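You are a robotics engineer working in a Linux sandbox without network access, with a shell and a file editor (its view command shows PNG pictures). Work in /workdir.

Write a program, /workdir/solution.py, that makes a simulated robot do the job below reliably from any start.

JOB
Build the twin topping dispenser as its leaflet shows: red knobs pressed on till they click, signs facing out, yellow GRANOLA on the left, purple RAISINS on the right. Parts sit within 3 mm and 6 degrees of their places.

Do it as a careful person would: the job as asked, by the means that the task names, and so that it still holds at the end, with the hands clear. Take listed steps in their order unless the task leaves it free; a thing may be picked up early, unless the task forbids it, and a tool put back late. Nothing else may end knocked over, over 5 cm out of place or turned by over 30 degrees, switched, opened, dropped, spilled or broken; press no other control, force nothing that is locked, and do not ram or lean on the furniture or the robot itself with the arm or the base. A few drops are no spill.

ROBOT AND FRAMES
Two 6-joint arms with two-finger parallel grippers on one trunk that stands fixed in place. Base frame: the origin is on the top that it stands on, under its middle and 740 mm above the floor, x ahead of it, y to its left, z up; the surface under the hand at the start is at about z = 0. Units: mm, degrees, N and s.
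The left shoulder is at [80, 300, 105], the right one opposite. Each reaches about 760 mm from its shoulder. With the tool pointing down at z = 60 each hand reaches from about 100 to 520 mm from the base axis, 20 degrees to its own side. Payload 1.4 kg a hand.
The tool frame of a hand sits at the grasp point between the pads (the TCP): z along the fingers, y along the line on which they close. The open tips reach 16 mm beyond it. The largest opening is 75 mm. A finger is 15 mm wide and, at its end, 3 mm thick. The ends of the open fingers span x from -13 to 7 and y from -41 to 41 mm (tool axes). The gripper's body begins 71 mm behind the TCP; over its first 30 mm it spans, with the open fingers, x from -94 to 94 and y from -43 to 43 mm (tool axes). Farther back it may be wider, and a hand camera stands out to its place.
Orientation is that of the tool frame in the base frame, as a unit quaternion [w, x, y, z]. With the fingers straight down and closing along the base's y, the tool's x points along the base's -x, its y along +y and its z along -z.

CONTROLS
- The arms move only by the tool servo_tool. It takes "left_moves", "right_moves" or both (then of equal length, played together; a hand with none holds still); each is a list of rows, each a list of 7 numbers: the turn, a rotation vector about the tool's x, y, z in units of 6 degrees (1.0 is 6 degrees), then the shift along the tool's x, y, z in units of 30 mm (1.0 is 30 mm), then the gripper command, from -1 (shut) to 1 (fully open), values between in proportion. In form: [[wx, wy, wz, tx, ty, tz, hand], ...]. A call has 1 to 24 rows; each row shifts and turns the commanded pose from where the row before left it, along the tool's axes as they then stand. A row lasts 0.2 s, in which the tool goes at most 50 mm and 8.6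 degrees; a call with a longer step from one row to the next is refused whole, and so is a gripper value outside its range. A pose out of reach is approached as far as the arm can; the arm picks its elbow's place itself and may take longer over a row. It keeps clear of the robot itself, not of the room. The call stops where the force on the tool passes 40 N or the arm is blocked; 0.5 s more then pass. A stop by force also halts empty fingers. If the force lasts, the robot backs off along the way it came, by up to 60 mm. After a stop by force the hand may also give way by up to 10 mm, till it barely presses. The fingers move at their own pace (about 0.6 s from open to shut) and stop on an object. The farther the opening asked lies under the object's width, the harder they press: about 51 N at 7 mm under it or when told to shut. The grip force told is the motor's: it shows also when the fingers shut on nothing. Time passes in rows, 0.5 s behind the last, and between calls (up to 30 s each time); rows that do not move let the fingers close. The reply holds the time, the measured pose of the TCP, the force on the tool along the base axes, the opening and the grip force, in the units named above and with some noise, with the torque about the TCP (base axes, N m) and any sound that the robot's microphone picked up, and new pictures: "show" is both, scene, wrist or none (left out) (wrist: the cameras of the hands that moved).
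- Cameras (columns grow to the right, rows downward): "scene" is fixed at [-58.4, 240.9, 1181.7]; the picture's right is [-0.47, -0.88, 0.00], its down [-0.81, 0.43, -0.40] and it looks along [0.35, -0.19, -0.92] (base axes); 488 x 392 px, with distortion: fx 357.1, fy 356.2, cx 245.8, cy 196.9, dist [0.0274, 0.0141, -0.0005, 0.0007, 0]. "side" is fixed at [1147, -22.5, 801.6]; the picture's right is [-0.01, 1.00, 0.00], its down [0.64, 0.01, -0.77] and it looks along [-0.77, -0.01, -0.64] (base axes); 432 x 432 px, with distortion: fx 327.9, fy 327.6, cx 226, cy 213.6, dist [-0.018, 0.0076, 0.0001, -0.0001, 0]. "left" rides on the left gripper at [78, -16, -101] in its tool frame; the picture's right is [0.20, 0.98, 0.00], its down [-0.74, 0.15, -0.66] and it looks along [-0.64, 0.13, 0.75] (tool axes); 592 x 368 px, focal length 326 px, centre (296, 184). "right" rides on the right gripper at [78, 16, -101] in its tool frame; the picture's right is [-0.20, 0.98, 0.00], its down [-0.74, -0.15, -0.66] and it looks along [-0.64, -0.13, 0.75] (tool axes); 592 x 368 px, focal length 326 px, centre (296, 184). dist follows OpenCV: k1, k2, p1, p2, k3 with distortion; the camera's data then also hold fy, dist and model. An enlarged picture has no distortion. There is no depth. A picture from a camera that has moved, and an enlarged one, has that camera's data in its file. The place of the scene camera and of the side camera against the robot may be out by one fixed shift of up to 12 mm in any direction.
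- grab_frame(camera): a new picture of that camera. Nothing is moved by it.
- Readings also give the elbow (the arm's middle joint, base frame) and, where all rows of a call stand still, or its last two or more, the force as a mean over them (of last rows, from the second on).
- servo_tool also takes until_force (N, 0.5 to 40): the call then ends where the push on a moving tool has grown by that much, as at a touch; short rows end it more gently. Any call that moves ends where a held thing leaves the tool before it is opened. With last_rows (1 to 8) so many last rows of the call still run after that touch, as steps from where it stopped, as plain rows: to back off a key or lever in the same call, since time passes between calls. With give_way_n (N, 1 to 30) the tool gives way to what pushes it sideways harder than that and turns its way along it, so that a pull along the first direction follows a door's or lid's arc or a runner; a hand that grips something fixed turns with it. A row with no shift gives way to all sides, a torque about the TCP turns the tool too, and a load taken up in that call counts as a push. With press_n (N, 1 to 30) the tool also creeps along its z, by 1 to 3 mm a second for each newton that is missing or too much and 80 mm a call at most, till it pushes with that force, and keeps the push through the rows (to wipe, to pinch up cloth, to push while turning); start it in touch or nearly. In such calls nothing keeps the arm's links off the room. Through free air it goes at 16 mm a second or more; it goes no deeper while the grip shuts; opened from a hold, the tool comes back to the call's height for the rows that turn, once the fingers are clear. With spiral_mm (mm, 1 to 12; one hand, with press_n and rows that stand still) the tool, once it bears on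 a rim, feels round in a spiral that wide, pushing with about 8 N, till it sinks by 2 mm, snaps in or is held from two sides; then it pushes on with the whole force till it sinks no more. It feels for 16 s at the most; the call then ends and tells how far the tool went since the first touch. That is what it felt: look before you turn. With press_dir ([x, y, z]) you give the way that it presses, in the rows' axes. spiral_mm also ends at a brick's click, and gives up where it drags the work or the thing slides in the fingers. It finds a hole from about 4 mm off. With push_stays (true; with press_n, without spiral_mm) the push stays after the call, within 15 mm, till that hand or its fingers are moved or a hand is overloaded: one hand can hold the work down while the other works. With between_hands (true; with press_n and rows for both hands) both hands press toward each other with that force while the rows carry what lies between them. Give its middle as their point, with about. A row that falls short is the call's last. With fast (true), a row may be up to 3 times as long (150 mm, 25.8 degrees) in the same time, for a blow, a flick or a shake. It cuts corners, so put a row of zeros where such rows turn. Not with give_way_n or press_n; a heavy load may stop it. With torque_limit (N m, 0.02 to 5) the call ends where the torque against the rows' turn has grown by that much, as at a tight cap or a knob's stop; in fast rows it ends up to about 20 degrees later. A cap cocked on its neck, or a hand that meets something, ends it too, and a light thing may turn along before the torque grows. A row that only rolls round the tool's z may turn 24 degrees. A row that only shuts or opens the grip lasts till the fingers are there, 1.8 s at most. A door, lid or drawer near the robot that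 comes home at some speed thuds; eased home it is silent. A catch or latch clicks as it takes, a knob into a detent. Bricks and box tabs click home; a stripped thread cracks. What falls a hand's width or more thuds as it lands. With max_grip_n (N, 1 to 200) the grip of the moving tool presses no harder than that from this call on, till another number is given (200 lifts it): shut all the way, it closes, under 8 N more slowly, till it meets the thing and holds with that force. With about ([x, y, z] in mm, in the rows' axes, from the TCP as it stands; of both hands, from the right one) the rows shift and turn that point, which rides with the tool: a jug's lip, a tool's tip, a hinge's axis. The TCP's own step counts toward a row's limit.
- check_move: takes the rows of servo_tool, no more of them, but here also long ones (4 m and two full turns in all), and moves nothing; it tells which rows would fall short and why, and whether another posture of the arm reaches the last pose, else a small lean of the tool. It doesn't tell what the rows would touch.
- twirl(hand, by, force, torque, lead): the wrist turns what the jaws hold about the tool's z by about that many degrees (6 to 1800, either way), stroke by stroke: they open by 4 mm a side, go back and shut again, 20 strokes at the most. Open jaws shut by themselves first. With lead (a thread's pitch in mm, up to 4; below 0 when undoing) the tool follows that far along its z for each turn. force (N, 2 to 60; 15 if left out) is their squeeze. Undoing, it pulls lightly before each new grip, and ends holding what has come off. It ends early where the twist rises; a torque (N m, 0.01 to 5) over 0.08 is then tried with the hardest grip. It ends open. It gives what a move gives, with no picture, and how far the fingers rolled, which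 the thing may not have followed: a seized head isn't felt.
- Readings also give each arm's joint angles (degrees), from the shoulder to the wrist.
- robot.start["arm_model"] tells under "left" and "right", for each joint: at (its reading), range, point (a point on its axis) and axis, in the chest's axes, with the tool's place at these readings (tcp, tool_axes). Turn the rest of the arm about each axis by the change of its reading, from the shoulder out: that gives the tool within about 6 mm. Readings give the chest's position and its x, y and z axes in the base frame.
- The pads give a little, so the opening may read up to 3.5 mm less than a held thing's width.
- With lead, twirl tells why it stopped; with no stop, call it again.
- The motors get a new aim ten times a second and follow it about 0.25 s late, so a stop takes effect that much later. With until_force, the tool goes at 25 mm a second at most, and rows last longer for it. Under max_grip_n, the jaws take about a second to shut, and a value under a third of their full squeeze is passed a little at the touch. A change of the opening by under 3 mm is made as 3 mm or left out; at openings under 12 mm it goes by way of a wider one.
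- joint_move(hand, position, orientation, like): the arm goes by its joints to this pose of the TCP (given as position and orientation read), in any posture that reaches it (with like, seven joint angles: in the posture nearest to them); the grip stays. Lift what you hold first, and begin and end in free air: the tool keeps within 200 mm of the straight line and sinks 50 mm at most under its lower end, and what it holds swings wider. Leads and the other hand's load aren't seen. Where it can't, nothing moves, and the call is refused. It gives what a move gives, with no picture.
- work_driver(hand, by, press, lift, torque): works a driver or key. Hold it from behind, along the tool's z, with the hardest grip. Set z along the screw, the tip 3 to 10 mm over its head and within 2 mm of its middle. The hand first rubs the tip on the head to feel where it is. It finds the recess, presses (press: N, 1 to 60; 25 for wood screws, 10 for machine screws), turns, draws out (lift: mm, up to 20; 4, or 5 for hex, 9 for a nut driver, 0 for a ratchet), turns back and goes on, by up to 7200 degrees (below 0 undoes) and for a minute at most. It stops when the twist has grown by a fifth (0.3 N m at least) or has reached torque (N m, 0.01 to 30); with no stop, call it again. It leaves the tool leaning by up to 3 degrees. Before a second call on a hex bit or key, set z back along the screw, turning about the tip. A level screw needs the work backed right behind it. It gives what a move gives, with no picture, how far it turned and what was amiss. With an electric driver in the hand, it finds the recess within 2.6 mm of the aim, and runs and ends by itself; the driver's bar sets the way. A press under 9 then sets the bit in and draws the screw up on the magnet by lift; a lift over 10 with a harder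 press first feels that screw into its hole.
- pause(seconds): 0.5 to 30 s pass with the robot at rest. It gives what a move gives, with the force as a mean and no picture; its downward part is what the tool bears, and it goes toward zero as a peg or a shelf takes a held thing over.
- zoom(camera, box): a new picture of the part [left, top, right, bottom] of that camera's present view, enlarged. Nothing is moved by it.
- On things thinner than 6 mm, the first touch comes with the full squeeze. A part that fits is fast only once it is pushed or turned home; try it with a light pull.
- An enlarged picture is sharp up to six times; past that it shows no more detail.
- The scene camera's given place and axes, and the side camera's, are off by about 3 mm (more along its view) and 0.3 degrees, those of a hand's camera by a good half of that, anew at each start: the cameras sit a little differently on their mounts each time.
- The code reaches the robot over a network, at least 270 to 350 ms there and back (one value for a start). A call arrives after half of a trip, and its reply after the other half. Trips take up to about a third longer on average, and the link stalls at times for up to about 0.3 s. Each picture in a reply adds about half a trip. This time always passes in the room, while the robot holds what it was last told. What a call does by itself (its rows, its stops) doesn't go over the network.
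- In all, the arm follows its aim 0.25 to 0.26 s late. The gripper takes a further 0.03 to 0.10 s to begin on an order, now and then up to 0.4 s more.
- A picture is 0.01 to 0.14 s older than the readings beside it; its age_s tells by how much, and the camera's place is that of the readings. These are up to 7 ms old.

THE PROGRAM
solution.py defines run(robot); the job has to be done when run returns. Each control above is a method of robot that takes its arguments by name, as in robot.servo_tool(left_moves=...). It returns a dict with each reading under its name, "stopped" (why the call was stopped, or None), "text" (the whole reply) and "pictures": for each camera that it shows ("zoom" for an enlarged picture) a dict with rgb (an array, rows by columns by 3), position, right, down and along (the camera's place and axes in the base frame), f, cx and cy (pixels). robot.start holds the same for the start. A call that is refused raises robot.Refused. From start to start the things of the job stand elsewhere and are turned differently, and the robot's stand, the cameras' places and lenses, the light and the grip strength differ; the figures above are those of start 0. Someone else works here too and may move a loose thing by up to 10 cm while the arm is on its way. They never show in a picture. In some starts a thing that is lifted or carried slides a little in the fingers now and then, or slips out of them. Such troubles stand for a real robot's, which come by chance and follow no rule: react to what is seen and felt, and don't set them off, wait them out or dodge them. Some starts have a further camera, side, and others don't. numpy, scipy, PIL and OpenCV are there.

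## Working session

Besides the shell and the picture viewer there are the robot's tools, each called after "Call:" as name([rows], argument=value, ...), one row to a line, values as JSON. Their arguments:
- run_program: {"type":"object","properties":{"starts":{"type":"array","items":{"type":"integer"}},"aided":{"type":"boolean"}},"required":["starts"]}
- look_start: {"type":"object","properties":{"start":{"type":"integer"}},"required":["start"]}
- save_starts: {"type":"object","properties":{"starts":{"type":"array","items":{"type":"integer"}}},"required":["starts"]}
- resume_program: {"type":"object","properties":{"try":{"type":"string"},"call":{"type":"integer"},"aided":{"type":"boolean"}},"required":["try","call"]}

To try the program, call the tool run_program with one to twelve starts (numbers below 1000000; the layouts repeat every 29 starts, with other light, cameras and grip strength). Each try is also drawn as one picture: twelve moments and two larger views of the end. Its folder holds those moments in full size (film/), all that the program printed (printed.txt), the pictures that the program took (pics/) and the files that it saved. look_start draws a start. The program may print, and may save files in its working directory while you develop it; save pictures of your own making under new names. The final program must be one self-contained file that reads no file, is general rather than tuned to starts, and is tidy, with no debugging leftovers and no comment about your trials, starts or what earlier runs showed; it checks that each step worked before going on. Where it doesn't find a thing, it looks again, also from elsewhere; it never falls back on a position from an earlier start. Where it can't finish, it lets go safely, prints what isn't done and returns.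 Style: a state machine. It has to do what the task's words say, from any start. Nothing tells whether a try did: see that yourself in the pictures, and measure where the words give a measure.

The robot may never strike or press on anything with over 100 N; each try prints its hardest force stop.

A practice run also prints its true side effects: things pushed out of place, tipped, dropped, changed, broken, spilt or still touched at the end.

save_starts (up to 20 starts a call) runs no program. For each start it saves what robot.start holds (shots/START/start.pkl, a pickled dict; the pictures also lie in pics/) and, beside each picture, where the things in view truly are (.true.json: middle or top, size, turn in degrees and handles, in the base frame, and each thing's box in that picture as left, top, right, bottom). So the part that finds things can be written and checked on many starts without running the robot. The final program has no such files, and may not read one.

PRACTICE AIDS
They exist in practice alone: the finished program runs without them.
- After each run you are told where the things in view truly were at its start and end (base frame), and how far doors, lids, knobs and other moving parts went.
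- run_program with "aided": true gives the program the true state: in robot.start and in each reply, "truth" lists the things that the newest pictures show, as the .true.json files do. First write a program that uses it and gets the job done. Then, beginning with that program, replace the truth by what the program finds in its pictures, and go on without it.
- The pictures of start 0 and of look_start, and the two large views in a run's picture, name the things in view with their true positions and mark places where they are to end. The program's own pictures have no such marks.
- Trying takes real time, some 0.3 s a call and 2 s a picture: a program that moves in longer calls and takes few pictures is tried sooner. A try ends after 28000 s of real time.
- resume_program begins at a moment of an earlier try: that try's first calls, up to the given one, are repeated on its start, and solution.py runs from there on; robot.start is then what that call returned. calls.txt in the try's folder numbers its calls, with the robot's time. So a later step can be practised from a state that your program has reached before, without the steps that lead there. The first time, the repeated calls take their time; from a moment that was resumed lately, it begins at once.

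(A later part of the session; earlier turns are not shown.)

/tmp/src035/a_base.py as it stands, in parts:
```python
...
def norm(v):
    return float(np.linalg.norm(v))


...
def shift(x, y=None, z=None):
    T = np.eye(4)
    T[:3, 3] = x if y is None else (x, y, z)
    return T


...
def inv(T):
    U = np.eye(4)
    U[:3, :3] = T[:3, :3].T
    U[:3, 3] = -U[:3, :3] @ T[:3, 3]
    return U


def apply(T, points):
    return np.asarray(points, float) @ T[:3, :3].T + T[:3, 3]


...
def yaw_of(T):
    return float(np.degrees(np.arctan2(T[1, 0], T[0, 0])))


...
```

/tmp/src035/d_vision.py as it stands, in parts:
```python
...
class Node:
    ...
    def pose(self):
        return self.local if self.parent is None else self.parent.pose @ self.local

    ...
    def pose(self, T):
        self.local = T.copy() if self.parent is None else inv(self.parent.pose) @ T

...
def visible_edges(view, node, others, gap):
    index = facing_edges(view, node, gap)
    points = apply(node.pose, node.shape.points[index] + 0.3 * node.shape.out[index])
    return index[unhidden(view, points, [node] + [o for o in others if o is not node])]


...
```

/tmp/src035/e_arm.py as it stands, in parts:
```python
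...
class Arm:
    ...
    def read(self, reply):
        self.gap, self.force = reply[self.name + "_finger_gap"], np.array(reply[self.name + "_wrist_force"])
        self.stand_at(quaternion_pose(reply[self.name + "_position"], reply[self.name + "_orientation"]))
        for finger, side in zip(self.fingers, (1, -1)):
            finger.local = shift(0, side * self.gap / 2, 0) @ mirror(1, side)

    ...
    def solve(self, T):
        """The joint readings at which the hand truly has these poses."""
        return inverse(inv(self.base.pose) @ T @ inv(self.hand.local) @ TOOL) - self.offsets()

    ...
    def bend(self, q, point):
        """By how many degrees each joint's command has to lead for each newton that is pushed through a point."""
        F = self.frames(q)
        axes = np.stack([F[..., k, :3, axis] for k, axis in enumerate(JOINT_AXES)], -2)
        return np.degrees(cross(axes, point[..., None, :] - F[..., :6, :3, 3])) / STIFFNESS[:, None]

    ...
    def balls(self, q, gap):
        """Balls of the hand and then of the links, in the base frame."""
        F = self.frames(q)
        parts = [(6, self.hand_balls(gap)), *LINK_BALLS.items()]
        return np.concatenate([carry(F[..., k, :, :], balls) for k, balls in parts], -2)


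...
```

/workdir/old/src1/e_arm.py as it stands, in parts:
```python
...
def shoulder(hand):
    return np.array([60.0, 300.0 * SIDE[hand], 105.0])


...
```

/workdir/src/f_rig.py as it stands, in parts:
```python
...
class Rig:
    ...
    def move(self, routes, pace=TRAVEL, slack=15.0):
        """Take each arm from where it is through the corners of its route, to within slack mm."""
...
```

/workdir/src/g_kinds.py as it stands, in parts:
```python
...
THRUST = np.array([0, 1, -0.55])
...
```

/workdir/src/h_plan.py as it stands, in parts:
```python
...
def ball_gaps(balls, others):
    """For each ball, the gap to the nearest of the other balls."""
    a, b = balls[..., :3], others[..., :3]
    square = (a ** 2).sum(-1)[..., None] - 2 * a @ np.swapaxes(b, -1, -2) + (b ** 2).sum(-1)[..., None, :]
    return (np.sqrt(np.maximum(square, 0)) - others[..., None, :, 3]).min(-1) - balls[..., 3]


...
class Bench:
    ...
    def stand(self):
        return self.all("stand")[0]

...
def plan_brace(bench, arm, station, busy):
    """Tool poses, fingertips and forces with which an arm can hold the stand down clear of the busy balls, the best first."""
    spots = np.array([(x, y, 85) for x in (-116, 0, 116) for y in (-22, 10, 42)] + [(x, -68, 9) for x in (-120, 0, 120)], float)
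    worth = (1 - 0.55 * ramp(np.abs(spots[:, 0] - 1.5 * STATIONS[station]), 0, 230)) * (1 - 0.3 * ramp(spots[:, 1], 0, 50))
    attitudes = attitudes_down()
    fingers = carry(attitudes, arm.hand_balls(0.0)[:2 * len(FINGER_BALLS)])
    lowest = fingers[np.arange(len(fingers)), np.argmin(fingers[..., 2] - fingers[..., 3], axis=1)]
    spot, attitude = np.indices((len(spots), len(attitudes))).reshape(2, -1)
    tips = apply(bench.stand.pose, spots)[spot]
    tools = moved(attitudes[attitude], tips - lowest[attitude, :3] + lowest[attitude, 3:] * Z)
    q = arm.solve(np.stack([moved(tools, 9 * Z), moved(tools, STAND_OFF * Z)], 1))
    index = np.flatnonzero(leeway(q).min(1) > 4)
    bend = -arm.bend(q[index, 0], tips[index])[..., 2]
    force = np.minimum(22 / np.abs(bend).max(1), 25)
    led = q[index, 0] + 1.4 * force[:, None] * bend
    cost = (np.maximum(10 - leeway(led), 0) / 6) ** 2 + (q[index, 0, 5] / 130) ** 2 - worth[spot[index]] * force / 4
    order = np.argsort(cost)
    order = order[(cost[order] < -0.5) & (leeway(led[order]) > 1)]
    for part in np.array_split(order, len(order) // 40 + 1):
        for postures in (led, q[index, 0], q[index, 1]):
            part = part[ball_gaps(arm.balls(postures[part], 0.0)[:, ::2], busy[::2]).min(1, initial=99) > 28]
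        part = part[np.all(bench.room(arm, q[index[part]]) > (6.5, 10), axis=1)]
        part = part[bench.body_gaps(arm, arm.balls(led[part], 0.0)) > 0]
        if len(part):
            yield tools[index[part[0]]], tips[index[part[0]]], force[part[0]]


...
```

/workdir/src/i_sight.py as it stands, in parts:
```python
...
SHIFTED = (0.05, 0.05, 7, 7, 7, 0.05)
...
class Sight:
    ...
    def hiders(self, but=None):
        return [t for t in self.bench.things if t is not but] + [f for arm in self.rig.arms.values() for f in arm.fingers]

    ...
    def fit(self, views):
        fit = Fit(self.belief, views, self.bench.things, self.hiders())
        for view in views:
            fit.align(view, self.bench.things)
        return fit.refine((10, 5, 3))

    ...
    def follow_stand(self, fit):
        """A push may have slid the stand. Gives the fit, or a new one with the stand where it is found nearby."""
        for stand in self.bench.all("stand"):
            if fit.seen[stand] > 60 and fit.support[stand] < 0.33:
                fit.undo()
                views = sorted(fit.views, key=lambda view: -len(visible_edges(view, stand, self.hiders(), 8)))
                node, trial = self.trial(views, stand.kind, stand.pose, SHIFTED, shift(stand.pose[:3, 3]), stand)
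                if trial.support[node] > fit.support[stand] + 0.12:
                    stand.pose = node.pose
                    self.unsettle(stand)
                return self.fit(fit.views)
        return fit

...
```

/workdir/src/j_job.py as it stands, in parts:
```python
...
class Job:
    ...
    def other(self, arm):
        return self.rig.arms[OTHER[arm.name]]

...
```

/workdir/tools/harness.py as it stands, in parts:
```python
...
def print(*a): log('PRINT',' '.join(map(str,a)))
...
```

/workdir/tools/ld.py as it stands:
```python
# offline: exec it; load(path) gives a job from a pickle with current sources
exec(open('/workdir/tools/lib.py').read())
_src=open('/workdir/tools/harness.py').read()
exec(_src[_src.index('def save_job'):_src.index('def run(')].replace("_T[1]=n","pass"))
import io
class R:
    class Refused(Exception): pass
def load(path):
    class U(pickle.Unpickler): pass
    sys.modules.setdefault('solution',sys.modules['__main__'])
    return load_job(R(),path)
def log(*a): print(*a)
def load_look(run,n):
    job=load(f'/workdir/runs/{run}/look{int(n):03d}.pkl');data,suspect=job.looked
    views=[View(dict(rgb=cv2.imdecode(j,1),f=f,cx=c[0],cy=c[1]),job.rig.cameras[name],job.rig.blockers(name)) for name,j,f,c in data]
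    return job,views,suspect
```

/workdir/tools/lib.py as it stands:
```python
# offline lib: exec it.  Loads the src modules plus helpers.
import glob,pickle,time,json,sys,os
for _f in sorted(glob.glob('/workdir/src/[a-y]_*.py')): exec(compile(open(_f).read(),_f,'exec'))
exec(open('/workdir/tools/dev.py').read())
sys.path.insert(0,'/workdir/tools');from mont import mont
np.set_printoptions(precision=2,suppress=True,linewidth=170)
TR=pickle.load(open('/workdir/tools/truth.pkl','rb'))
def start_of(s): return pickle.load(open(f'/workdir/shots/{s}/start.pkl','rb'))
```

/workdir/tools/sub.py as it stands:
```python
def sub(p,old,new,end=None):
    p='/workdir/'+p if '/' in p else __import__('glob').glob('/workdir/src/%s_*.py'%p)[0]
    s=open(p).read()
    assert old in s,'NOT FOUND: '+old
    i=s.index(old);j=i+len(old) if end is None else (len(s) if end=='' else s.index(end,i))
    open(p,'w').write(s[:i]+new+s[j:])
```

```bash
cd /workdir && cat src/g_kinds.py src/f_rig.py
```

```text
# ---------------------------------------------------------------- how each kind of part is held and put in

PAD = np.array([-2.0, 0.0, 8.0])


def pinch(point, axis, width, cost=0.0, depth=PAD[2]):
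    """Holds (tool pose in the part, width, cost) that close along an axis on a point, from all around that axis."""
    axis = unit(axis)
    first = unit(cross(axis, X if abs(axis[2]) > 0.9 else Z))
    frame = axes_pose(point, first, axis, cross(first, axis))
    return [(frame @ flip @ lean @ shift(-PAD[0], 0, -depth), width, cost) for flip in turns(Z, 2) for lean in turns(Y, 40)]


def pushes(point, lowest, cost):
    """Holds in which the fingertips, a little apart, stand before a point to push it along y."""
    finger = FINGER_BALLS + (0, NARROWEST / 2, 0, 0)
    holds = []
    for lean, side, roll in itertools.product(range(0, 61, 15), range(-60, 61, 20), turns(Z, 8)):
        tool = turn(X, 180 + lean) @ turn(Y, side) @ roll
        x, y, z, r = carry(tool, np.vstack([finger, finger * (1, -1, 1, 1)])).T
        rise = lowest - (z - r).min()
        first = np.argmax(np.where(z + rise - r < 2 * point[2] - lowest, y + r, -np.inf))
        holds.append((moved(tool, (point[0] - x[first], point[1] - 1 - y[first] - r[first], rise)), 0.0, cost))
    return holds


def shallow(point, axis, width, face, cost):
    """Holds that close along an axis on a flat thing and reach almost through to its far face, at point."""
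    holds = []
    for tool, _, _ in pinch(point, axis, width):
        tips = carry(tool, FINGER_BALLS * (1, 0, 1, 1))
        first = tips[np.argmin(tips[:, :3] @ face - tips[:, 3])]
        holds += [(moved(tool, point + first[3] * face - first[:3]), width, cost)] * int(tool[:3, 2] @ face < -0.75)
    return holds


def downward(heights, drops=(0,)):
    """Ways straight down, one for each height at which the part may be let go."""
    return [[(0, 0, h) for h in (*heights, drop)] for drop in drops]


SIGNS, BASES = ("granola", "raisins"), ("housing", "hopper")
HALF_TURN = turn(Z, 180)
LOOKALIKES = {"stand": [HALF_TURN], "pan": [HALF_TURN], "housing": [turn(Z, 90)], "wheel": [HALF_TURN],
              "hopper": list(turns(Z, 4)[1:]), "leaflet": [shift(105, 0, 0), shift(-105, 0, 0)]}

PLAY = {"pan": (2.2, 7, 4), "chute": (1.5, 1.5, 5), "housing": (2, 2, 4), "wheel": (1.8, 1.4, 4), "knob": (1.3, 4, 1.3),
        "hopper": (2, 2, 4), "granola": (1.3, 2, 4), "raisins": (1.3, 2, 4), "cover": (2.4, 2.4, 4)}
THRUST = np.array([0, 1, -0.55])
FALLS = {"pan": [(182.9, 0)], "chute": [(180, 0), (76.2, 0)], "housing": [(180, 0), (90, 0), (0, 90)], "wheel": [(-58, 0)],
         "knob": [(61, 0), (180, 0)], "hopper": [(180, 0), (-90, 0), (0, 90), (0, -90), (96, 0)],
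         "granola": [(90, 0), (-90, 0)], "raisins": [(90, 0), (-90, 0)], "cover": [(151, 0), (180, 0)]}
SPINS = {"chute": Z, "knob": Z, "wheel": Y}
WEIGHTS = {"hopper": 1.3, "granola": 0.1, "raisins": 0.1}
CLARITY = {"hopper": 0.64, "leaflet": 0.8}
LEANS = {"pan": hinged((0, 52, 0), X, -1.8), **dict.fromkeys(SIGNS, hinged((0, 2, 0), X, 4))}
MISFITS = {"pan": [shift(0, -4, 0), shift(0, -9, 0), shift(0, 3, 0) @ hinged((0, -52, 0), X, 4.4),
                   shift(3.5, 0, 0) @ hinged((-37, 0, 0), Y, -4.3), shift(-3.5, 0, 0) @ hinged((37, 0, 0), Y, 4.3)],
           "wheel": [shift(0, 0, 4), shift(0, 0, 9), turn(Y, 20), turn(Y, 40)],
           **dict.fromkeys(SIGNS, [shift(0, 0, 12), shift(0, 0, 25)])}


class Kind:
    """Each way lists offsets from the seat: those where the part is lined up, one just inside the base part,
    and the one where it is let go."""

    def __init__(self, name, shape, symmetry=None, holds=(), seat=None, base=None, ways=()):
        self.name, self.shape, self.seat, self.base = name, shape, seat, base
        self.symmetry = np.eye(4)[None] if symmetry is None else symmetry
        self.looks = [np.eye(4)] + LOOKALIKES.get(name, [])
        self.misfits = [np.eye(4)] + MISFITS.get(name, [shift(0, 0, 4), shift(0, 0, 9)])
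        self.weight, self.lean, self.clarity = WEIGHTS.get(name, 0.5), LEANS.get(name, np.eye(4)), CLARITY.get(name, 1)
        self.ways = np.array(ways, float)
        rests = [turn(X, a) @ turn(Y, b) for a, b in [(0, 0), *FALLS.get(name, [])]]
        self.rests = [moved(R, -Z * apply(R, shape.hull)[:, 2].min()) for R in rests]
        self.perches = self.rests[:2 if name == "knob" else 1]
        self.delivered = moved(self.rests[0], 4 * Z * (name in SIGNS))
        twins = {min(map(tuple, (self.symmetry @ hold[0] + 1e-4).round(1).reshape(-1, 16))): hold for hold in holds}
        self.holds = list(twins.values())
        self.play, self.spin = np.array(PLAY.get(name, (1, 1, 1))), SPINS.get(name, np.zeros(3))
        self.pushes = [] if name != "pan" else pushes((0, shape.lower[1], 14), 8, 0) \
            + [h for x in (-28, 28) for h in pushes((x, -54.4, 14), 8, 4)]
        self.lead = shape.skin[shape.skin[:, 2] < 26]

    def period(self, rest):
        """The turn on the table after which the thing looks the same again."""
        return 360 / np.isclose((rest @ self.symmetry @ inv(rest))[:, 2, 2], 1).sum()

    def twin(self, pose, like):
        """Of the poses that look the same as this one, the one nearest to like."""
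        twins = pose @ self.symmetry
        best = twins[np.argmax((twins[:, :3, :3] * like[:3, :3]).sum((1, 2)))]
        return best @ turn(self.spin * rotvec(inv(best) @ like))


def make_kinds():
    quarters = turns(Z, 4)[:, :3, :3]
    pan = pinch((0, -65.5, 16), X, 27.2, 0, 10) + pinch((0, 53.2, 13), Y, 2.4, 1, 10) \
        + [h for x in (-38.8, 38.8) for y in (0, -37) for h in pinch((x, y, 14), X, 2.4, 1 - y / 37, 10)] \
        + [h for x in (-24, 24) for h in pinch((x, -53.2, 13), Y, 2.4, 2, 10)]
    housing = pinch((0, 0, 28), X, 58) + pinch((0, 0, 22), Y, 58, 1) + pinch((27.5, 0, 33), X, 3, 4) \
        + [h for x in (-15, 15) for h in pinch((x, 27.5, 34), Y, 3, 6, 10)]
    wheel = pinch((0, 0, 17), X, 24.6) + pinch((9.25, 0, 16), Y, 44, 2, 10) + pinch((0, -41, 0), X, 10, 1.5)
    hopper = [h for R in quarters for y in (-27, 0, 27) for h in pinch(R @ (46.75, y, 94), R @ X, 2.5, abs(y) / 15)]
    sign = pinch((0, 0, 33), Y, 4, 0.5, 11) + pinch((0, 0, 32), X, 50, 0, 11) \
        + [h for side in (1, -1) for h in shallow(np.array([0, -1.4 * side, 29]), X, 50, side * Y, 3)]
    cover = [h for a in range(0, 90, 18) for h in pinch((0, 0, 23), turn(Z, a)[:3, 0], 23.4, 0, 9)]
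    along_wall = [[(0, -11, 42), (0, -0.2, 29), (0, -0.2, 20.5), (0, 0.6, drop)] for drop in (14, 17, 20)]
    signs = [Kind(name, sign_shape(tint), None, sign, shift(0, -50.7, 195), "hopper", along_wall)
             for name, tint in zip(SIGNS, ("yellow", "purple"))]
    under_shelf = [[(x, y, z), (0, short, z), (0, short, 10), (0, short, drop), (0, end, drop)]
                   for x, y in ((0, -87), (-120, -25), (120, -25)) for z in (18, 40)
                   for short, end, drop in ((-8, 1.5, 0.7), (-20, -17, 1.5))]
    kinds = [
        Kind("stand", stand_shape()), Kind("rack", rack_shape(), turns(Z, 2)), Kind("leaflet", leaflet_shape()),
        Kind("pan", pan_shape(), None, pan, shift(0, -18.7, 9.8), None, under_shelf),
        Kind("chute", chute_shape(), turns(Z, 24), pinch((0, 0, 33), X, 57) + pinch((0, 0, 17), X, 43.4, 2), shift(0, 0, 57.4), None,
             downward((62, 31, 23), (0, 8, 12, 16))),
        Kind("housing", housing_shape(), turns(Z, 2), housing, shift(0, 0, 95.4), None, downward((32, 16, 6), (0, 3))),
        Kind("wheel", wheel_shape(), turns(Y, 6), wheel, shift(0, 0, 127.6), "housing", downward((44, 19.5, 7), (0, 3))),
        Kind("knob", knob_shape(), turns(Z, 24), pinch((0, 0, 22), X, 40.8) + pinch((0, 0, 22), X, 40.8, 5, 12),
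             shift(0, -38.5, 127.6) @ ALONG_Y, "wheel", [[(0, -y, 0) for y in (32, 18, 9, 4)]]),
        Kind("hopper", hopper_shape(), None, hopper, shift(0, 0, 127.6), "housing", downward((34, 11.5, 2))),
        *signs,
        Kind("cover", cover_shape(), turns(Z, 4), cover, shift(0, 0, 226.6), "hopper", downward((24, 10, 3), (0, 2)))]
    return {kind.name: kind for kind in kinds}


STOCK = {"leaflet": 1, "stand": 1, "pan": 2, "wheel": 2, "knob": 2, "granola": 1, "raisins": 1, "rack": 1, "housing": 2,
         "cover": 2, "chute": 2, "hopper": 2}
STEPS = (("pan", "pan"), ("chute", "chute"), ("housing", "housing"), ("wheel", "wheel"), ("knob", "knob"),
         ("hopper", "hopper"), SIGNS, ("cover", "cover"))


class Thing(Node):
    """A thing that lies on the table, rides in a hand, or sits at a station of the stand."""

    def __init__(self, kind, pose):
        super().__init__(pose, shape=kind.shape)
        self.kind, self.station, self.relays, self.votes = kind, None, 0, 0
        self.fell = self.tumbled = self.unread = self.proven = self.stuck = False

    def lie_at(self, pose):
        self.ride_on(None, pose)
        self.tumbled, self.unread, self.votes = pose[2, 2] < 0.9, self.kind.name in SIGNS, 0

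    def ride_on(self, parent, pose):
        self.parent = parent
        self.pose = pose

    @property
    def carried(self):
        return self.parent is not None and not isinstance(self.parent, Thing)

    @property
    def middle(self):
        return apply(self.pose, self.shape.middle)


# ---------------------------------------------------------------- talking to the robot

TRAVEL, CREEP = 38.0, 9.0
TRIM_LIMIT = np.array([2, 2.5, 2.5, 6, 5, 5])


class Setback(Exception):
    """A step didn't work out; the text says why."""


def resample(corners, count):
    """Points at even steps of the index along a chain of corners."""
    corners = np.asarray(corners, float)
    return np.column_stack([np.interp(count, np.arange(len(corners)), column) for column in corners.T])


def paced(arm, corners, pace):
    """Joint readings, one for each row, that follow the corners at up to pace mm a row and ease in and out."""
    index = np.linspace(0, len(corners) - 1, 24 * len(corners) - 23)
    q = resample(corners, index)
    T = arm.reading_at(q)
    way = np.linalg.norm(np.diff(T[:, :3, 3], axis=0), axis=1)
    angle = np.degrees(np.linalg.norm(np.diff(T[:, :3, :3], axis=0), axis=(1, 2))) / np.sqrt(2)
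    effort = np.max([way, 5.0 * angle, 4.0 * np.abs(np.diff(q, axis=0)).max(1)], axis=0) / pace
    effort = np.cumsum(np.r_[0, effort + 1e-6])
    for count in itertools.count(1):
        steps = np.minimum(np.minimum(np.arange(count) + 1, count - np.arange(count)) / 2.5, 1)
        if steps.sum() >= effort[-1]:
            return resample(corners, np.interp(np.cumsum(steps) / steps.sum() * effort[-1], effort, index))


def shadowed(eye, points, balls):
    """Which points have one of the balls between them and the eye."""
    rays = points - eye
    ahead = np.clip((balls[:, :3] - eye) @ rays.T / (rays ** 2).sum(1), 0, 1)
    return (np.linalg.norm(eye + ahead[..., None] * rays - balls[:, None, :3], axis=2) < balls[:, 3:]).any(0)


def split_long_steps(starts, poses):
    """Each arm's poses, with more put in where a step is longer than a row may be, and the index of each."""
    index, filled = [], {arm: [] for arm in poses}
    for k in range(len(next(iter(poses.values())))):
        steps = {arm: (p[k - 1] if k else starts[arm], p[k]) for arm, p in poses.items()}
        count = int(max(np.max(np.divide(apart(*step), (48, 8.3))) for step in steps.values())) + 1
        index += [k] * count
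        for arm, step in steps.items():
            filled[arm] += [blend(*step, (n + 1) / count) for n in range(count)]
    return filled, index


def rows_through(arm, poses, opening):
    steps = [twist(inv(a) @ b) for a, b in itertools.pairwise([arm.aim, *poses])]
    return [[*(s[:3] / 6).tolist(), *(s[3:] / 30).tolist(), 2 * float(opening) / WIDEST - 1] for s in steps]


class Rig:
    """Both arms and all cameras."""

    def __init__(self, robot):
        self.robot, self.belief = robot, Belief()
        finger = finger_shape()
        self.arms = {name: Arm(name, self.belief, robot.start, finger) for name in SIDE}
        self.cameras = {name: arm.camera for name, arm in self.arms.items()}
        self.lenses = {name: (p["f"], np.array([p["cx"], p["cy"]]), np.array(p["rgb"].shape[1::-1]))
                       for name, p in robot.start["pictures"].items()}
        self.snaps = 0
        self.fixed = [name for name in self.lenses if name not in SIDE]
        for name in self.fixed:
            self.cameras[name] = Node(camera_pose(robot.start["pictures"][name]))
            self.belief.doubt(self.cameras[name], (0.3, 0.3, 0.3, 8, 8, 9))

    def call(self, control, **arguments):
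        try:
            reply = getattr(self.robot, control)(**arguments)
        except self.robot.Refused as refusal:
            raise Setback(f"{control} was refused: {refusal}")
        self.snaps += bool(re.search(r"heard.*(snap|click)", reply["text"]))
        for name, arm in self.arms.items():
            if name + "_position" in reply:
                arm.read(reply)
        return reply

    def play(self, paths, pushing=False):
        """Send each arm through its joint readings, one a row. Under a push the command lies far from the hand, so it
        is kept when a row falls a little short."""
        count = max(len(path) for path in paths.values())
        paths = {arm: np.asarray(path)[np.minimum(np.arange(count), len(path) - 1)] for arm, path in paths.items()}
        poses, index = split_long_steps({arm: arm.aim for arm in paths}, {arm: arm.commands(q) for arm, q in paths.items()})
        for first in range(0, len(index), 24):
            part = slice(first, first + 24)
            moves = {arm.name + "_moves": rows_through(arm, poses[arm][part], arm.opening) for arm in paths}
            reply = self.call("servo_tool", **moves)
            short = "out of reach" in reply["text"]
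            for arm, q in paths.items():
                arm.adrift |= short
                arm.aim, arm.goal = poses[arm][part][-1], q[index[part][-1]]
                arm.trail = [*arm.trail, *q[index[part]]][-60:]
            if reply["stopped"] or short and not pushing:
                for arm in paths:
                    arm.rest()
                    arm.jolted = arm.adrift = True
                raise Setback(f"the move stopped: {reply['stopped'] or 'out of reach'}")

    def allows(self, arm, postures, opening):
        """Whether the robot would let the arm go through these postures without meeting its own body."""
        way = resample([arm.goal, lifted(arm.goal, VIA_POSTURES[0], 1), lifted(postures[0], VIA_POSTURES[0], 1), postures[0]],
                       np.linspace(0, 3, 25 - len(postures))[1:])
        rows = rows_through(arm, arm.reading_at(np.vstack([way, postures])), opening)
        text = self.call("check_move", **{arm.name + "_moves": rows})["text"]
        short = re.search(r"fall short: row ([\d, ]+).*body", text)
        return not short or max(map(int, short[1].split(","))) <= len(way)

    def move(self, routes, pace=TRAVEL, slack=15.0):
        """Take each arm from where it is through the corners of its route, to within slack mm."""
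        self.play({arm: paced(arm, [arm.goal, *route], pace) for arm, route in routes.items()})
        for arm in routes:
            if arm.lag() > slack + 20 * arm.adrift:
                arm.jolted = arm.adrift = True
                raise Setback(f"the {arm.name} arm is held back")
            if pace == TRAVEL:
                arm.catch_up()

    def line(self, arm, T, pace=CREEP):
        """Take the hand straight to a pose."""
        start = arm.frames(arm.goal)[6]
        way, angle = apart(start, T)
        q = arm.solve(np.array([blend(start, T, s) for s in np.linspace(0, 1, int(way / 10 + angle / 3) + 2)[1:]]))
        if leeway(q).min() < -1:
            raise Setback(f"the {arm.name} arm doesn't reach")
        self.move({arm: q}, pace)

    def settle(self, arm, within, tries=3):
        """Trim the command till the hand is within so many mm of its goal."""
        for _ in range(tries):
            if arm.stray() < within:
                break
            arm.trim = np.clip(arm.trim + 0.55 * (arm.goal - arm.q), -TRIM_LIMIT, TRIM_LIMIT)
            self.play({arm: [arm.goal]})

    def bear(self, push, force, sways=()):
        """Bring a push to a force and sway it, and tell whether the robot lets the command go that far."""
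        arm, goals = push.arm, push.goals(force, [np.zeros(3), *sways])
        path = np.vstack([paced(arm, [arm.goal, goals[0]], CREEP), goals[1:]])
        rows = rows_through(arm, arm.trimmed(path[-24:]), arm.opening)
        if "fall short: row" in self.call("check_move", **{arm.name + "_moves": rows})["text"]:
            return False
        self.play({arm: path}, pushing=True)
        return True

    def relax(self, push):
        """Take a push back, unless the robot has done that itself at a stop."""
        arm = push.arm
        if not arm.jolted:
            with contextlib.suppress(Setback):
                self.play({arm: paced(arm, [arm.goal, push.rest], 2 * CREEP)}, pushing=True)
        arm.trail, arm.jolted = push.trail, False

    def grip(self, arm, opening):
        arm.opening = float(np.clip(opening, 0, WIDEST))
        self.play({arm: [arm.goal]})

    def blockers(self, camera):
        """Balls of the robot that stand in a camera's way; its own fingers are modelled as shapes."""
        return np.vstack([FURNITURE] + [arm.balls(arm.q, arm.gap) for arm in self.arms.values() if arm.name != camera])

    def pixels(self, camera, points):
        f, centre, _ = self.lenses[camera]
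        c = apply(inv(self.cameras[camera].pose), points)
        return centre + f * c[..., :2] / np.maximum(c[..., 2:], 1.0)

    def sees(self, camera, points):
        """The share of the points that lie in a camera's picture and clear of the robot."""
        pixels, eye = self.pixels(camera, points), self.cameras[camera].pose[:3, 3]
        inside = np.all((pixels > 0) & (pixels < self.lenses[camera][2]), axis=1)
        return float((inside & ~shadowed(eye, points, self.blockers(camera))).mean())

    def picture(self, camera, box=None):
        if box is None:
            picture = self.call("grab_frame", camera=camera)["pictures"][camera]
        else:
            picture = self.call("zoom", camera=camera, box=[int(b) for b in box])["pictures"]["zoom"]
        if camera in self.arms:
            self.arms[camera].read_picture(picture)
        return picture

    def view(self, camera, points=None):
        """A view of all that a hand's camera sees, or one enlarged on the points; None if they are out of sight."""
        box = None
        if points is not None:
            size = self.lenses[camera][2]
            pixels = np.clip(self.pixels(camera, points), 0, size)
            if np.ptp(pixels, axis=0).min() < 6:
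                return None
            span = size * np.clip(((np.ptp(pixels, axis=0) + 8) / size).max(), 1 / 6, 0.98)
            corner = np.clip((pixels.min(0) + pixels.max(0) - span) / 2, 0, size - span)
            box = (*corner, *(corner + span))
        return View(self.picture(camera, box), self.cameras[camera], self.blockers(camera))

    def panorama(self, camera, points, detail):
        """One view, with detail pixels to the mm, pieced together from enlargements that cover the points."""
        f, centre, size = self.lenses[camera]
        scale = max(detail * self.cameras[camera].pose[2, 3] / f, 1.1)
        pixels = self.pixels(camera, points)
        pixels = pixels[np.all((pixels > 0) & (pixels < size), axis=1)]
        low, high, span = pixels.min(0), pixels.max(0), size / scale
        counts = np.ceil((high - low) / (0.94 * span)).astype(int)
        rgb = np.zeros((*(scale * (high - low)).astype(int)[::-1], 3), np.uint8)
        filled = np.zeros(rgb.shape[:2], bool)
        for tile in sorted(itertools.product(*map(range, counts)), key=lambda tile: norm(tile - (counts - 1) / 2)):
            middle = low + (np.array(tile) + 0.5) * (high - low) / counts
            if np.all(np.abs(pixels - middle) < span / 2, axis=1).any():
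                corner = np.clip(middle - span / 2, 0, size - span)
                part = self.picture(camera, (*corner, *(corner + span)))
                k = scale * f / part["f"]
                offset = scale * (centre - low) - 0.5 - k * (np.array([part["cx"], part["cy"]]) - 0.5)
                piece = cv2.warpAffine(part["rgb"], np.c_[k * np.eye(2), offset], rgb.shape[1::-1], None, cv2.INTER_LINEAR)
                own = cv2.erode(np.uint8(piece.any(2)), np.ones((5, 5))) > 0
                both = own & filled
                gain = np.median((rgb[both] + 1.0) / (piece[both] + 1.0), axis=0) if both.sum() > 200 else 1.0
                rgb[own], filled = np.clip(piece[own] * gain, 0, 255), filled | own
        rgb[~filled] = np.median(rgb[filled][::9], axis=0)
        cx, cy = scale * (centre - low)
        return View({"rgb": rgb, "f": scale * f, "cx": cx, "cy": cy}, self.cameras[camera], self.blockers(camera))
```

```bash
cd /workdir && cat src/e_arm.py; cat tools/mk.sh; ls tools
```

```text
# ---------------------------------------------------------------- the arms

LOW = np.array([-148.0, -88.0, 22.0, -89.0, -84.0, -119.0])
HIGH = np.array([148.0, 118.0, 175.0, 89.0, 84.0, 119.0])
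LINKS = np.array([[0, 0, 0], [20, 0, 0], [0, 0, 264], [245, 0, 60], [74, 0, 0], [0, 0, 0]], float)
JOINT_AXES = (2, 1, 1, 1, 2, 0)
TOOL = shift(166.3, 0, -44) @ turn(Y, 90)
WIDEST, NARROWEST = 75.0, 14.0
BASE_DOUBT = (0.5, 0.6, 0.1, 10, 6, 2.5)
JOINT_DOUBT = (0.8, 0.6, 0.6, 2.8, 2.3, 3.5)
MOUNT_DOUBT = (0.2, 0.2, 0.2, 1.2, 1.2, 1.2)
FRICTION = np.array([0.13, 0.24, 0.3, 0.3, 0.18, 0.16])
STIFFNESS = 1000 * np.array([80, 80, 80, 10, 10, 10])
WOBBLE = np.array([0.25, 0.25, 0.25, 1.0, 1.0, 1.0])


def link_steps(q):
    """Each link's pose in the link before it, for joint angles of any leading shape."""
    a = np.radians(np.asarray(q, float) - (0, 0, 90, 0, 0, 0))
    step = np.zeros(a.shape + (4, 4))
    step[..., :3, 3], step[..., 3, 3] = LINKS, 1
    for k, axis in enumerate(JOINT_AXES):
        i, j = (axis + 1) % 3, (axis + 2) % 3
        step[..., k, axis, axis] = 1
        step[..., k, i, i] = step[..., k, j, j] = np.cos(a[..., k])
        step[..., k, j, i], step[..., k, i, j] = np.sin(a[..., k]), -np.sin(a[..., k])
    return step


def frames(base, q, tool=TOOL):
    """Poses of the six links and the tool."""
    chain = list(itertools.accumulate(np.moveaxis(link_steps(q), -3, 0), np.matmul, initial=base))[1:]
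    return np.stack(chain + [chain[-1] @ tool], -3)


def inverse(T):
    """Joint angles for tool poses seen from the shoulder; NaN where the arm is too short."""
    x, y, z = T[..., :3, 0], T[..., :3, 1], T[..., :3, 2]
    wrist = T[..., :3, 3] - TOOL[0, 3] * z + TOOL[2, 3] * x
    heading = np.arctan2(wrist[..., 1], wrist[..., 0])
    c, s = np.cos(heading), np.sin(heading)
    swing = np.arcsin(np.clip(c * z[..., 1] - s * z[..., 0], -1, 1))
    pitch = np.arctan2(-z[..., 2], c * z[..., 0] + s * z[..., 1])
    pitch = np.where(pitch < -np.pi / 2, pitch + 2 * np.pi, pitch)
    up = np.stack([np.sin(pitch) * c, np.sin(pitch) * s, np.cos(pitch)], -1)
    roll = np.arctan2((y * up).sum(-1), -(x * up).sum(-1))
    u = np.hypot(wrist[..., 0], wrist[..., 1]) - LINKS[1, 0] - LINKS[4, 0] * np.cos(pitch)
    v = wrist[..., 2] + LINKS[4, 0] * np.sin(pitch)
    upper, fore, span = LINKS[2, 2], norm(LINKS[3]), np.hypot(u, v)
    cosine = (upper ** 2 + span ** 2 - fore ** 2) / (2 * upper * span)
    lean = np.arctan2(u, v) - np.arccos(np.where(np.abs(cosine) <= 1, cosine, np.nan))
    slope = np.arctan2(upper * np.cos(lean) - v, u - upper * np.sin(lean)) + np.arctan2(LINKS[3, 2], LINKS[3, 0])
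    return np.degrees(np.stack([heading, lean, slope - lean + np.pi / 2, pitch - slope, swing, roll], -1))


def leeway(q):
    """Degrees to the nearest joint limit or to a wrist over the first axis; negative if out of reach."""
    lean, slope, pitch = np.moveaxis(np.radians(np.cumsum(q[..., 1:4], -1) - (0, 90, 90)), -1, 0)
    out = LINKS[1, 0] + LINKS[2, 2] * np.sin(lean) + LINKS[3, 0] * np.cos(slope) + LINKS[3, 2] * np.sin(slope) \
        + LINKS[4, 0] * np.cos(pitch)
    return np.nan_to_num(np.minimum(np.minimum(q - LOW, HIGH - q).min(-1), (out - 68) / 5), nan=-99.0)


def row_of_balls(first, last, radius, count):
    return np.c_[np.linspace(first, last, count), np.full(count, radius)]


def finger_balls():
    """Balls (x, y, z, r) that fill the finger on the side of +y when the gripper is shut."""
    rows = ((14, -8, 2, 3), (9, -14, 2.5, 3), (3, -22, 3.3, 3), (-4, -30, 4.2, 3), (-12, -37, 5.3, 3),
            (-22, -45, 6.6, 3), (-34, -57, 8.3, 4), (-48, -76, 10, 4), (-63, -97, 12, 5))
    return np.vstack([row_of_balls((x + r, r, z), (7 - r, r, z), r, count) for z, x, r, count in rows])


def body_balls(camera):
    rails = [row_of_balls((-85, y, -75), (-4, y, -75), 17, 4) for y in (-29, 0, 29)]
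    head = camera + (5, 0, -7)
    return np.vstack(rails + [row_of_balls((-44, 0, -105), (-44, 0, -165), 35, 3), [(-82, 0, -98, 20), (*head, 21)],
                              row_of_balls((-8, 5, -117), head - (22, 0, 0), 9, 5)])


FINGER_BALLS = finger_balls()
LINK_BALLS = {1: row_of_balls((0, 0, 0), (0, 0, 264), (50, 44, 40, 39, 40, 45, 50), 7),
              2: row_of_balls((35, 0, 55), (245, 0, 60), (48, 43, 39, 39, 43, 46), 6),
              3: np.vstack([row_of_balls((74, 0, 35), (74, 0, 72), 44, 2), [(30, 0, 45, 48)]])}
LINK_COUNT = sum(len(balls) for balls in LINK_BALLS.values())
MAST = np.vstack([[(0, 0, 10, 58)], row_of_balls((0, 0, 60), (-119, 4, 658), 36, 14), [(-119, 4, 700, 55)]])
PLATES = np.vstack([row_of_balls((60, y - 80, -18), (60, y + 80, -18), 48, 5) for y in (300, -300)])
COLUMNS = np.vstack([row_of_balls((60, y, 40), (60, y, 90), 52, 2) for y in (300, -300)])
FURNITURE = np.vstack([MAST, PLATES, COLUMNS])
KEEP_OUT = np.vstack([MAST, PLATES + (0, 0, 0, 4), COLUMNS + (0, 0, 0, 14)])


class Arm:
    """One arm: what it reads, what it was last told, and where its hand truly is."""

    def __init__(self, name, belief, start, finger):
        self.name, self.belief = name, belief
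        self.shoulder = shift(60, 300 * SIDE[name], 105)
        self.base = parent = Node(self.shoulder)
        belief.doubt(self.base, BASE_DOUBT)
        self.links, self.joints = [], []
        for axis, spread in zip(JOINT_AXES, JOINT_DOUBT):
            self.links.append(Node(np.eye(4), parent))
            parent = Node(np.eye(4), self.links[-1], basis=np.eye(6)[:, [axis]])
            self.joints.append(parent)
            belief.doubt(parent, [spread])
        self.hand = Node(TOOL, parent)
        belief.doubt(self.hand, WOBBLE)
        reading = quaternion_pose(start[name + "_position"], start[name + "_orientation"])
        camera = camera_pose(start["pictures"][name])
        self.picture_bias = camera[:3, 3] - apply(reading, (78, -16 * SIDE[name], -101))
        self.mount = inv(reading) @ moved(camera, -self.picture_bias)
        self.camera = Node(self.mount, self.hand)
        belief.doubt(self.camera, MOUNT_DOUBT)
        self.fingers = [Node(mirror(1, side), self.hand, finger) for side in (1, -1)]
        self.body = body_balls(self.mount[:3, 3])
        self.q, self.load, self.opening, self.trail = np.zeros(6), None, WIDEST, []
        self.jolted = self.adrift = False
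        self.read(start)
        self.rest()

    def rest(self):
        """Take it that the robot's command for this arm is where the arm is."""
        self.aim, self.goal, self.trim, self.heading = self.reading, self.q, np.zeros(6), np.zeros(6)

    def catch_up(self):
        """The robot's own command may come away from the aim, most of all at a stop. In free air the reading tells how."""
        due, (spin, slide) = self.reading_at(self.goal + self.trim), (1, 1) if self.adrift else (0.2, 0.35)
        error = twist(inv(due) @ self.reading)
        self.aim, self.adrift = self.aim @ untwist(error * np.repeat((spin, slide), 3)), False

    def commands(self, path):
        """Poses that lead the hand through joint readings: friction makes each joint trail in the way it last went."""
        leads, self.trim = [], self.trim * np.exp(-norm(path[-1] - self.goal) / 150)
        for step in np.diff([self.q, *path], axis=0):
            self.heading = np.clip(self.heading + step / (0.25 * FRICTION), -1, 1)
            leads.append(FRICTION * self.heading)
        return self.trimmed(path + leads)

    def trimmed(self, q):
        """The poses to ask for, so that the soft joints come to these readings under the load."""
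        if self.load is not None:
            middles = (self.frames(q)[:, 6] @ self.load.local @ shift(self.load.shape.middle))[:, :3, 3]
            q = q + self.load.kind.weight * self.bend(q, middles)[..., 2]
        return self.reading_at(np.clip(q + self.trim, LOW - 0.5, HIGH + 0.5))

    def read(self, reply):
        self.gap, self.force = reply[self.name + "_finger_gap"], np.array(reply[self.name + "_wrist_force"])
        self.stand_at(quaternion_pose(reply[self.name + "_position"], reply[self.name + "_orientation"]))
        for finger, side in zip(self.fingers, (1, -1)):
            finger.local = shift(0, side * self.gap / 2, 0) @ mirror(1, side)

    def read_picture(self, picture):
        self.stand_at(moved(camera_pose(picture), -self.picture_bias) @ inv(self.mount))

    def stand_at(self, reading):
        """Take a new reading of the tool; what the joints' offsets don't explain fades with the way gone."""
        q = inverse(inv(self.shoulder) @ reading)
        q = self.q if np.isnan(q).any() else q
        keep = np.exp(-0.005 - norm(q - self.q) / 40)
        self.q, self.reading = q, reading
        self.hand.local = blend(TOOL, self.hand.local, keep)
        self.belief.doubt(self.hand, WOBBLE * np.sqrt(1 - keep ** 2), keep)
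        for link, step in zip(self.links, link_steps(q)):
            link.local = step

    def lag(self):
        """How many mm the hand still lacks to its goal."""
        return apart(self.reading_at(self.goal), self.reading)[0]

    def stray(self):
        """How far the load, or else the fingers, are from where the goal has them."""
        points = FINGER_BALLS[:15, :3] if self.load is None else apply(self.load.local, self.load.shape.skin)
        return float(np.linalg.norm(apply(self.reading_at(self.goal), points) - apply(self.reading, points), axis=1).mean())

    def offsets(self):
        return np.array([rotvec(joint.local)[axis] for joint, axis in zip(self.joints, JOINT_AXES)])

    def solve(self, T):
        """The joint readings at which the hand truly has these poses."""
        return inverse(inv(self.base.pose) @ T @ inv(self.hand.local) @ TOOL) - self.offsets()

    def frames(self, q):
        return frames(self.base.pose, q + self.offsets(), self.hand.local)

    def reading_at(self, q):
        return frames(self.shoulder, q)[..., 6, :, :]

    def bend(self, q, point):
        """By how many degrees each joint's command has to lead for each newton that is pushed through a point."""
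        F = self.frames(q)
        axes = np.stack([F[..., k, :3, axis] for k, axis in enumerate(JOINT_AXES)], -2)
        return np.degrees(cross(axes, point[..., None, :] - F[..., :6, :3, 3])) / STIFFNESS[:, None]

    def hand_balls(self, gap):
        """Balls (x, y, z, r) of the hand in its own frame, for openings of any leading shape."""
        finger = FINGER_BALLS + np.multiply.outer(np.asarray(gap) / 2, (0, 1, 0, 0))[..., None, :]
        body = np.broadcast_to(self.body, finger.shape[:-2] + self.body.shape)
        return np.concatenate([finger, finger * (1, -1, 1, 1), body], -2)

    def balls(self, q, gap):
        """Balls of the hand and then of the links, in the base frame."""
        F = self.frames(q)
        parts = [(6, self.hand_balls(gap)), *LINK_BALLS.items()]
        return np.concatenate([carry(F[..., k, :, :], balls) for k, balls in parts], -2)


class Push:
    """An arm that bears on a point. Each soft joint is led by just what the force takes, so the hand keeps its attitude."""

    def __init__(self, arm, point):
        self.arm, self.point, self.rest, self.start, self.bend = arm, point, arm.goal, arm.q, arm.bend(arm.goal, point)
        self.lead, self.trail = np.nan_to_num(inverse(inv(arm.shoulder) @ arm.aim) - arm.goal), arm.trail

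    def goals(self, force, sways):
        """The joint readings to aim at, making up for what the arm and the work have yielded, with the line of the
        force shifted by each of the sways."""
        lost = np.linalg.lstsq(self.bend, self.arm.q - self.start, rcond=None)[0]
        lost *= min(0.6 * norm(force) / (norm(lost) + 1e-9), 1)
        leads = [self.arm.bend(self.rest, self.point + sway) @ (force + lost) for sway in sways]
        return np.clip(self.rest + leads, LOW + 1 - self.lead, HIGH - 1 - self.lead)


def carry(T, balls):
    centres = balls[..., :3] @ np.swapaxes(T[..., :3, :3], -1, -2) + T[..., None, :3, 3]
    return np.concatenate([centres, np.broadcast_to(balls[..., 3:], centres.shape[:-1] + (1,))], -1)

#!/bin/bash
# dev build: tools/mk.sh "conf dict" [experiment.py]
cd /workdir; echo "${1:-{\}}" > tools/conf.txt; cat src/[a-y]_*.py tools/dev.py tools/harness.py $2 > solution.py; python -m py_compile solution.py
all29.sh
armdata.pkl
build.sh
c1.py
conf.txt
dev.py
dims.json
fake.py
fall.py
fn.sh
harness.py
ld.py
lib.py
lk.py
mk.sh
mont.py
pv.py
sm.sh
sub.py
t1.py
t2.py
t3.py
t4.py
t5.py
t6.py
t7.py
t8.py
t9.py
tl.sh
truth.pkl
w1.py
w2.py
w3.py
w4.py
x1.py
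x2.py
x3.py
x4.py
x5.py
```

```bash
cd /workdir && cat > /tmp/e.py <<'EOF'
exec(open('/workdir/tools/sub.py').read())
sub('i','''                views = sorted(fit.views, key=lambda view: -len(visible_edges(view, stand, self.hiders(), 8)))
                node, trial = self.trial(views, stand.kind, stand.pose, SHIFTED, shift(stand.pose[:3, 3]), stand)
''','''                trials = [self.trial(fit.views[k:] + fit.views[:k], stand.kind, stand.pose, SHIFTED, shift(stand.pose[:3, 3]), stand)
                          for k in range(len(fit.views))]
                node, trial = max(trials, key=lambda pair: pair[1].support[pair[0]])
''')
sub('h','''            part = part[ball_gaps(arm.balls(postures[part], 0.0)[:, ::2], busy[::2]).min(1, initial=99) > 28]
''','''            balls = arm.balls(postures[part], 0.0)[:, ::2]
            gaps = ball_gaps(balls, busy[::2]) + 40 * (np.linalg.norm(balls[..., :3] - arm.shoulder[:3, 3], axis=2) < 120)
            part = part[gaps.min(1, initial=99) > 28]
''')
EOF
python /tmp/e.py; cat > /tmp/d4.py <<'EOF'
exec(open('/workdir/tools/ld.py').read())
job,views,sus=load_look('035_start41',130);s=job.sight;stand=job.bench.stand;p=stand.pose
f=s.follow_stand(s.fit(views));print((stand.pose[:3,3]-p[:3,3]).round(1),yaw_of(stand.pose)-yaw_of(p),f.support[stand])
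job=load('/workdir/runs/035_start59/job696.pkl');b=job.bench
A, arm = job.move.arm, job.other(job.move.arm);station=job.station
lead = A.bend(A.goal, job.move.thing.middle) @ b.stand.pose[:3, :3] @ THRUST
busy = A.balls(A.goal + np.outer((0, 18, 36), lead), A.gap).reshape(-1, 4)
arm.opening=0
for tool,tip,force in itertools.islice(plan_brace(b,arm,station,busy),6): print(apply(inv(b.stand.pose),tip).round(),force,arm.solve(tool).round())
EOF
python /tmp/d4.py
```

```text
[ 6.7  7.8 -0. ] 4.636435067305452 0.5018768487278192
[  0. -22.  85.] 25.0 [-28. -21. 131.  51.  38. -33.]
[  0. -22.  85.] 25.0 [-24.   1. 113.  75.  15.  53.]
[  0. -22.  85.] 25.0 [-28. -10. 122.  64.  42. -58.]
[116.  42.  85.] 25.0 [-38. -17. 125.  76.   1.  -0.]
[116.  42.  85.] 25.0 [-34. -19. 126.  75.  -3.   4.]
[116.  42.  85.] 25.0 [-37. -17. 125.  76.   3.  -9.]
```

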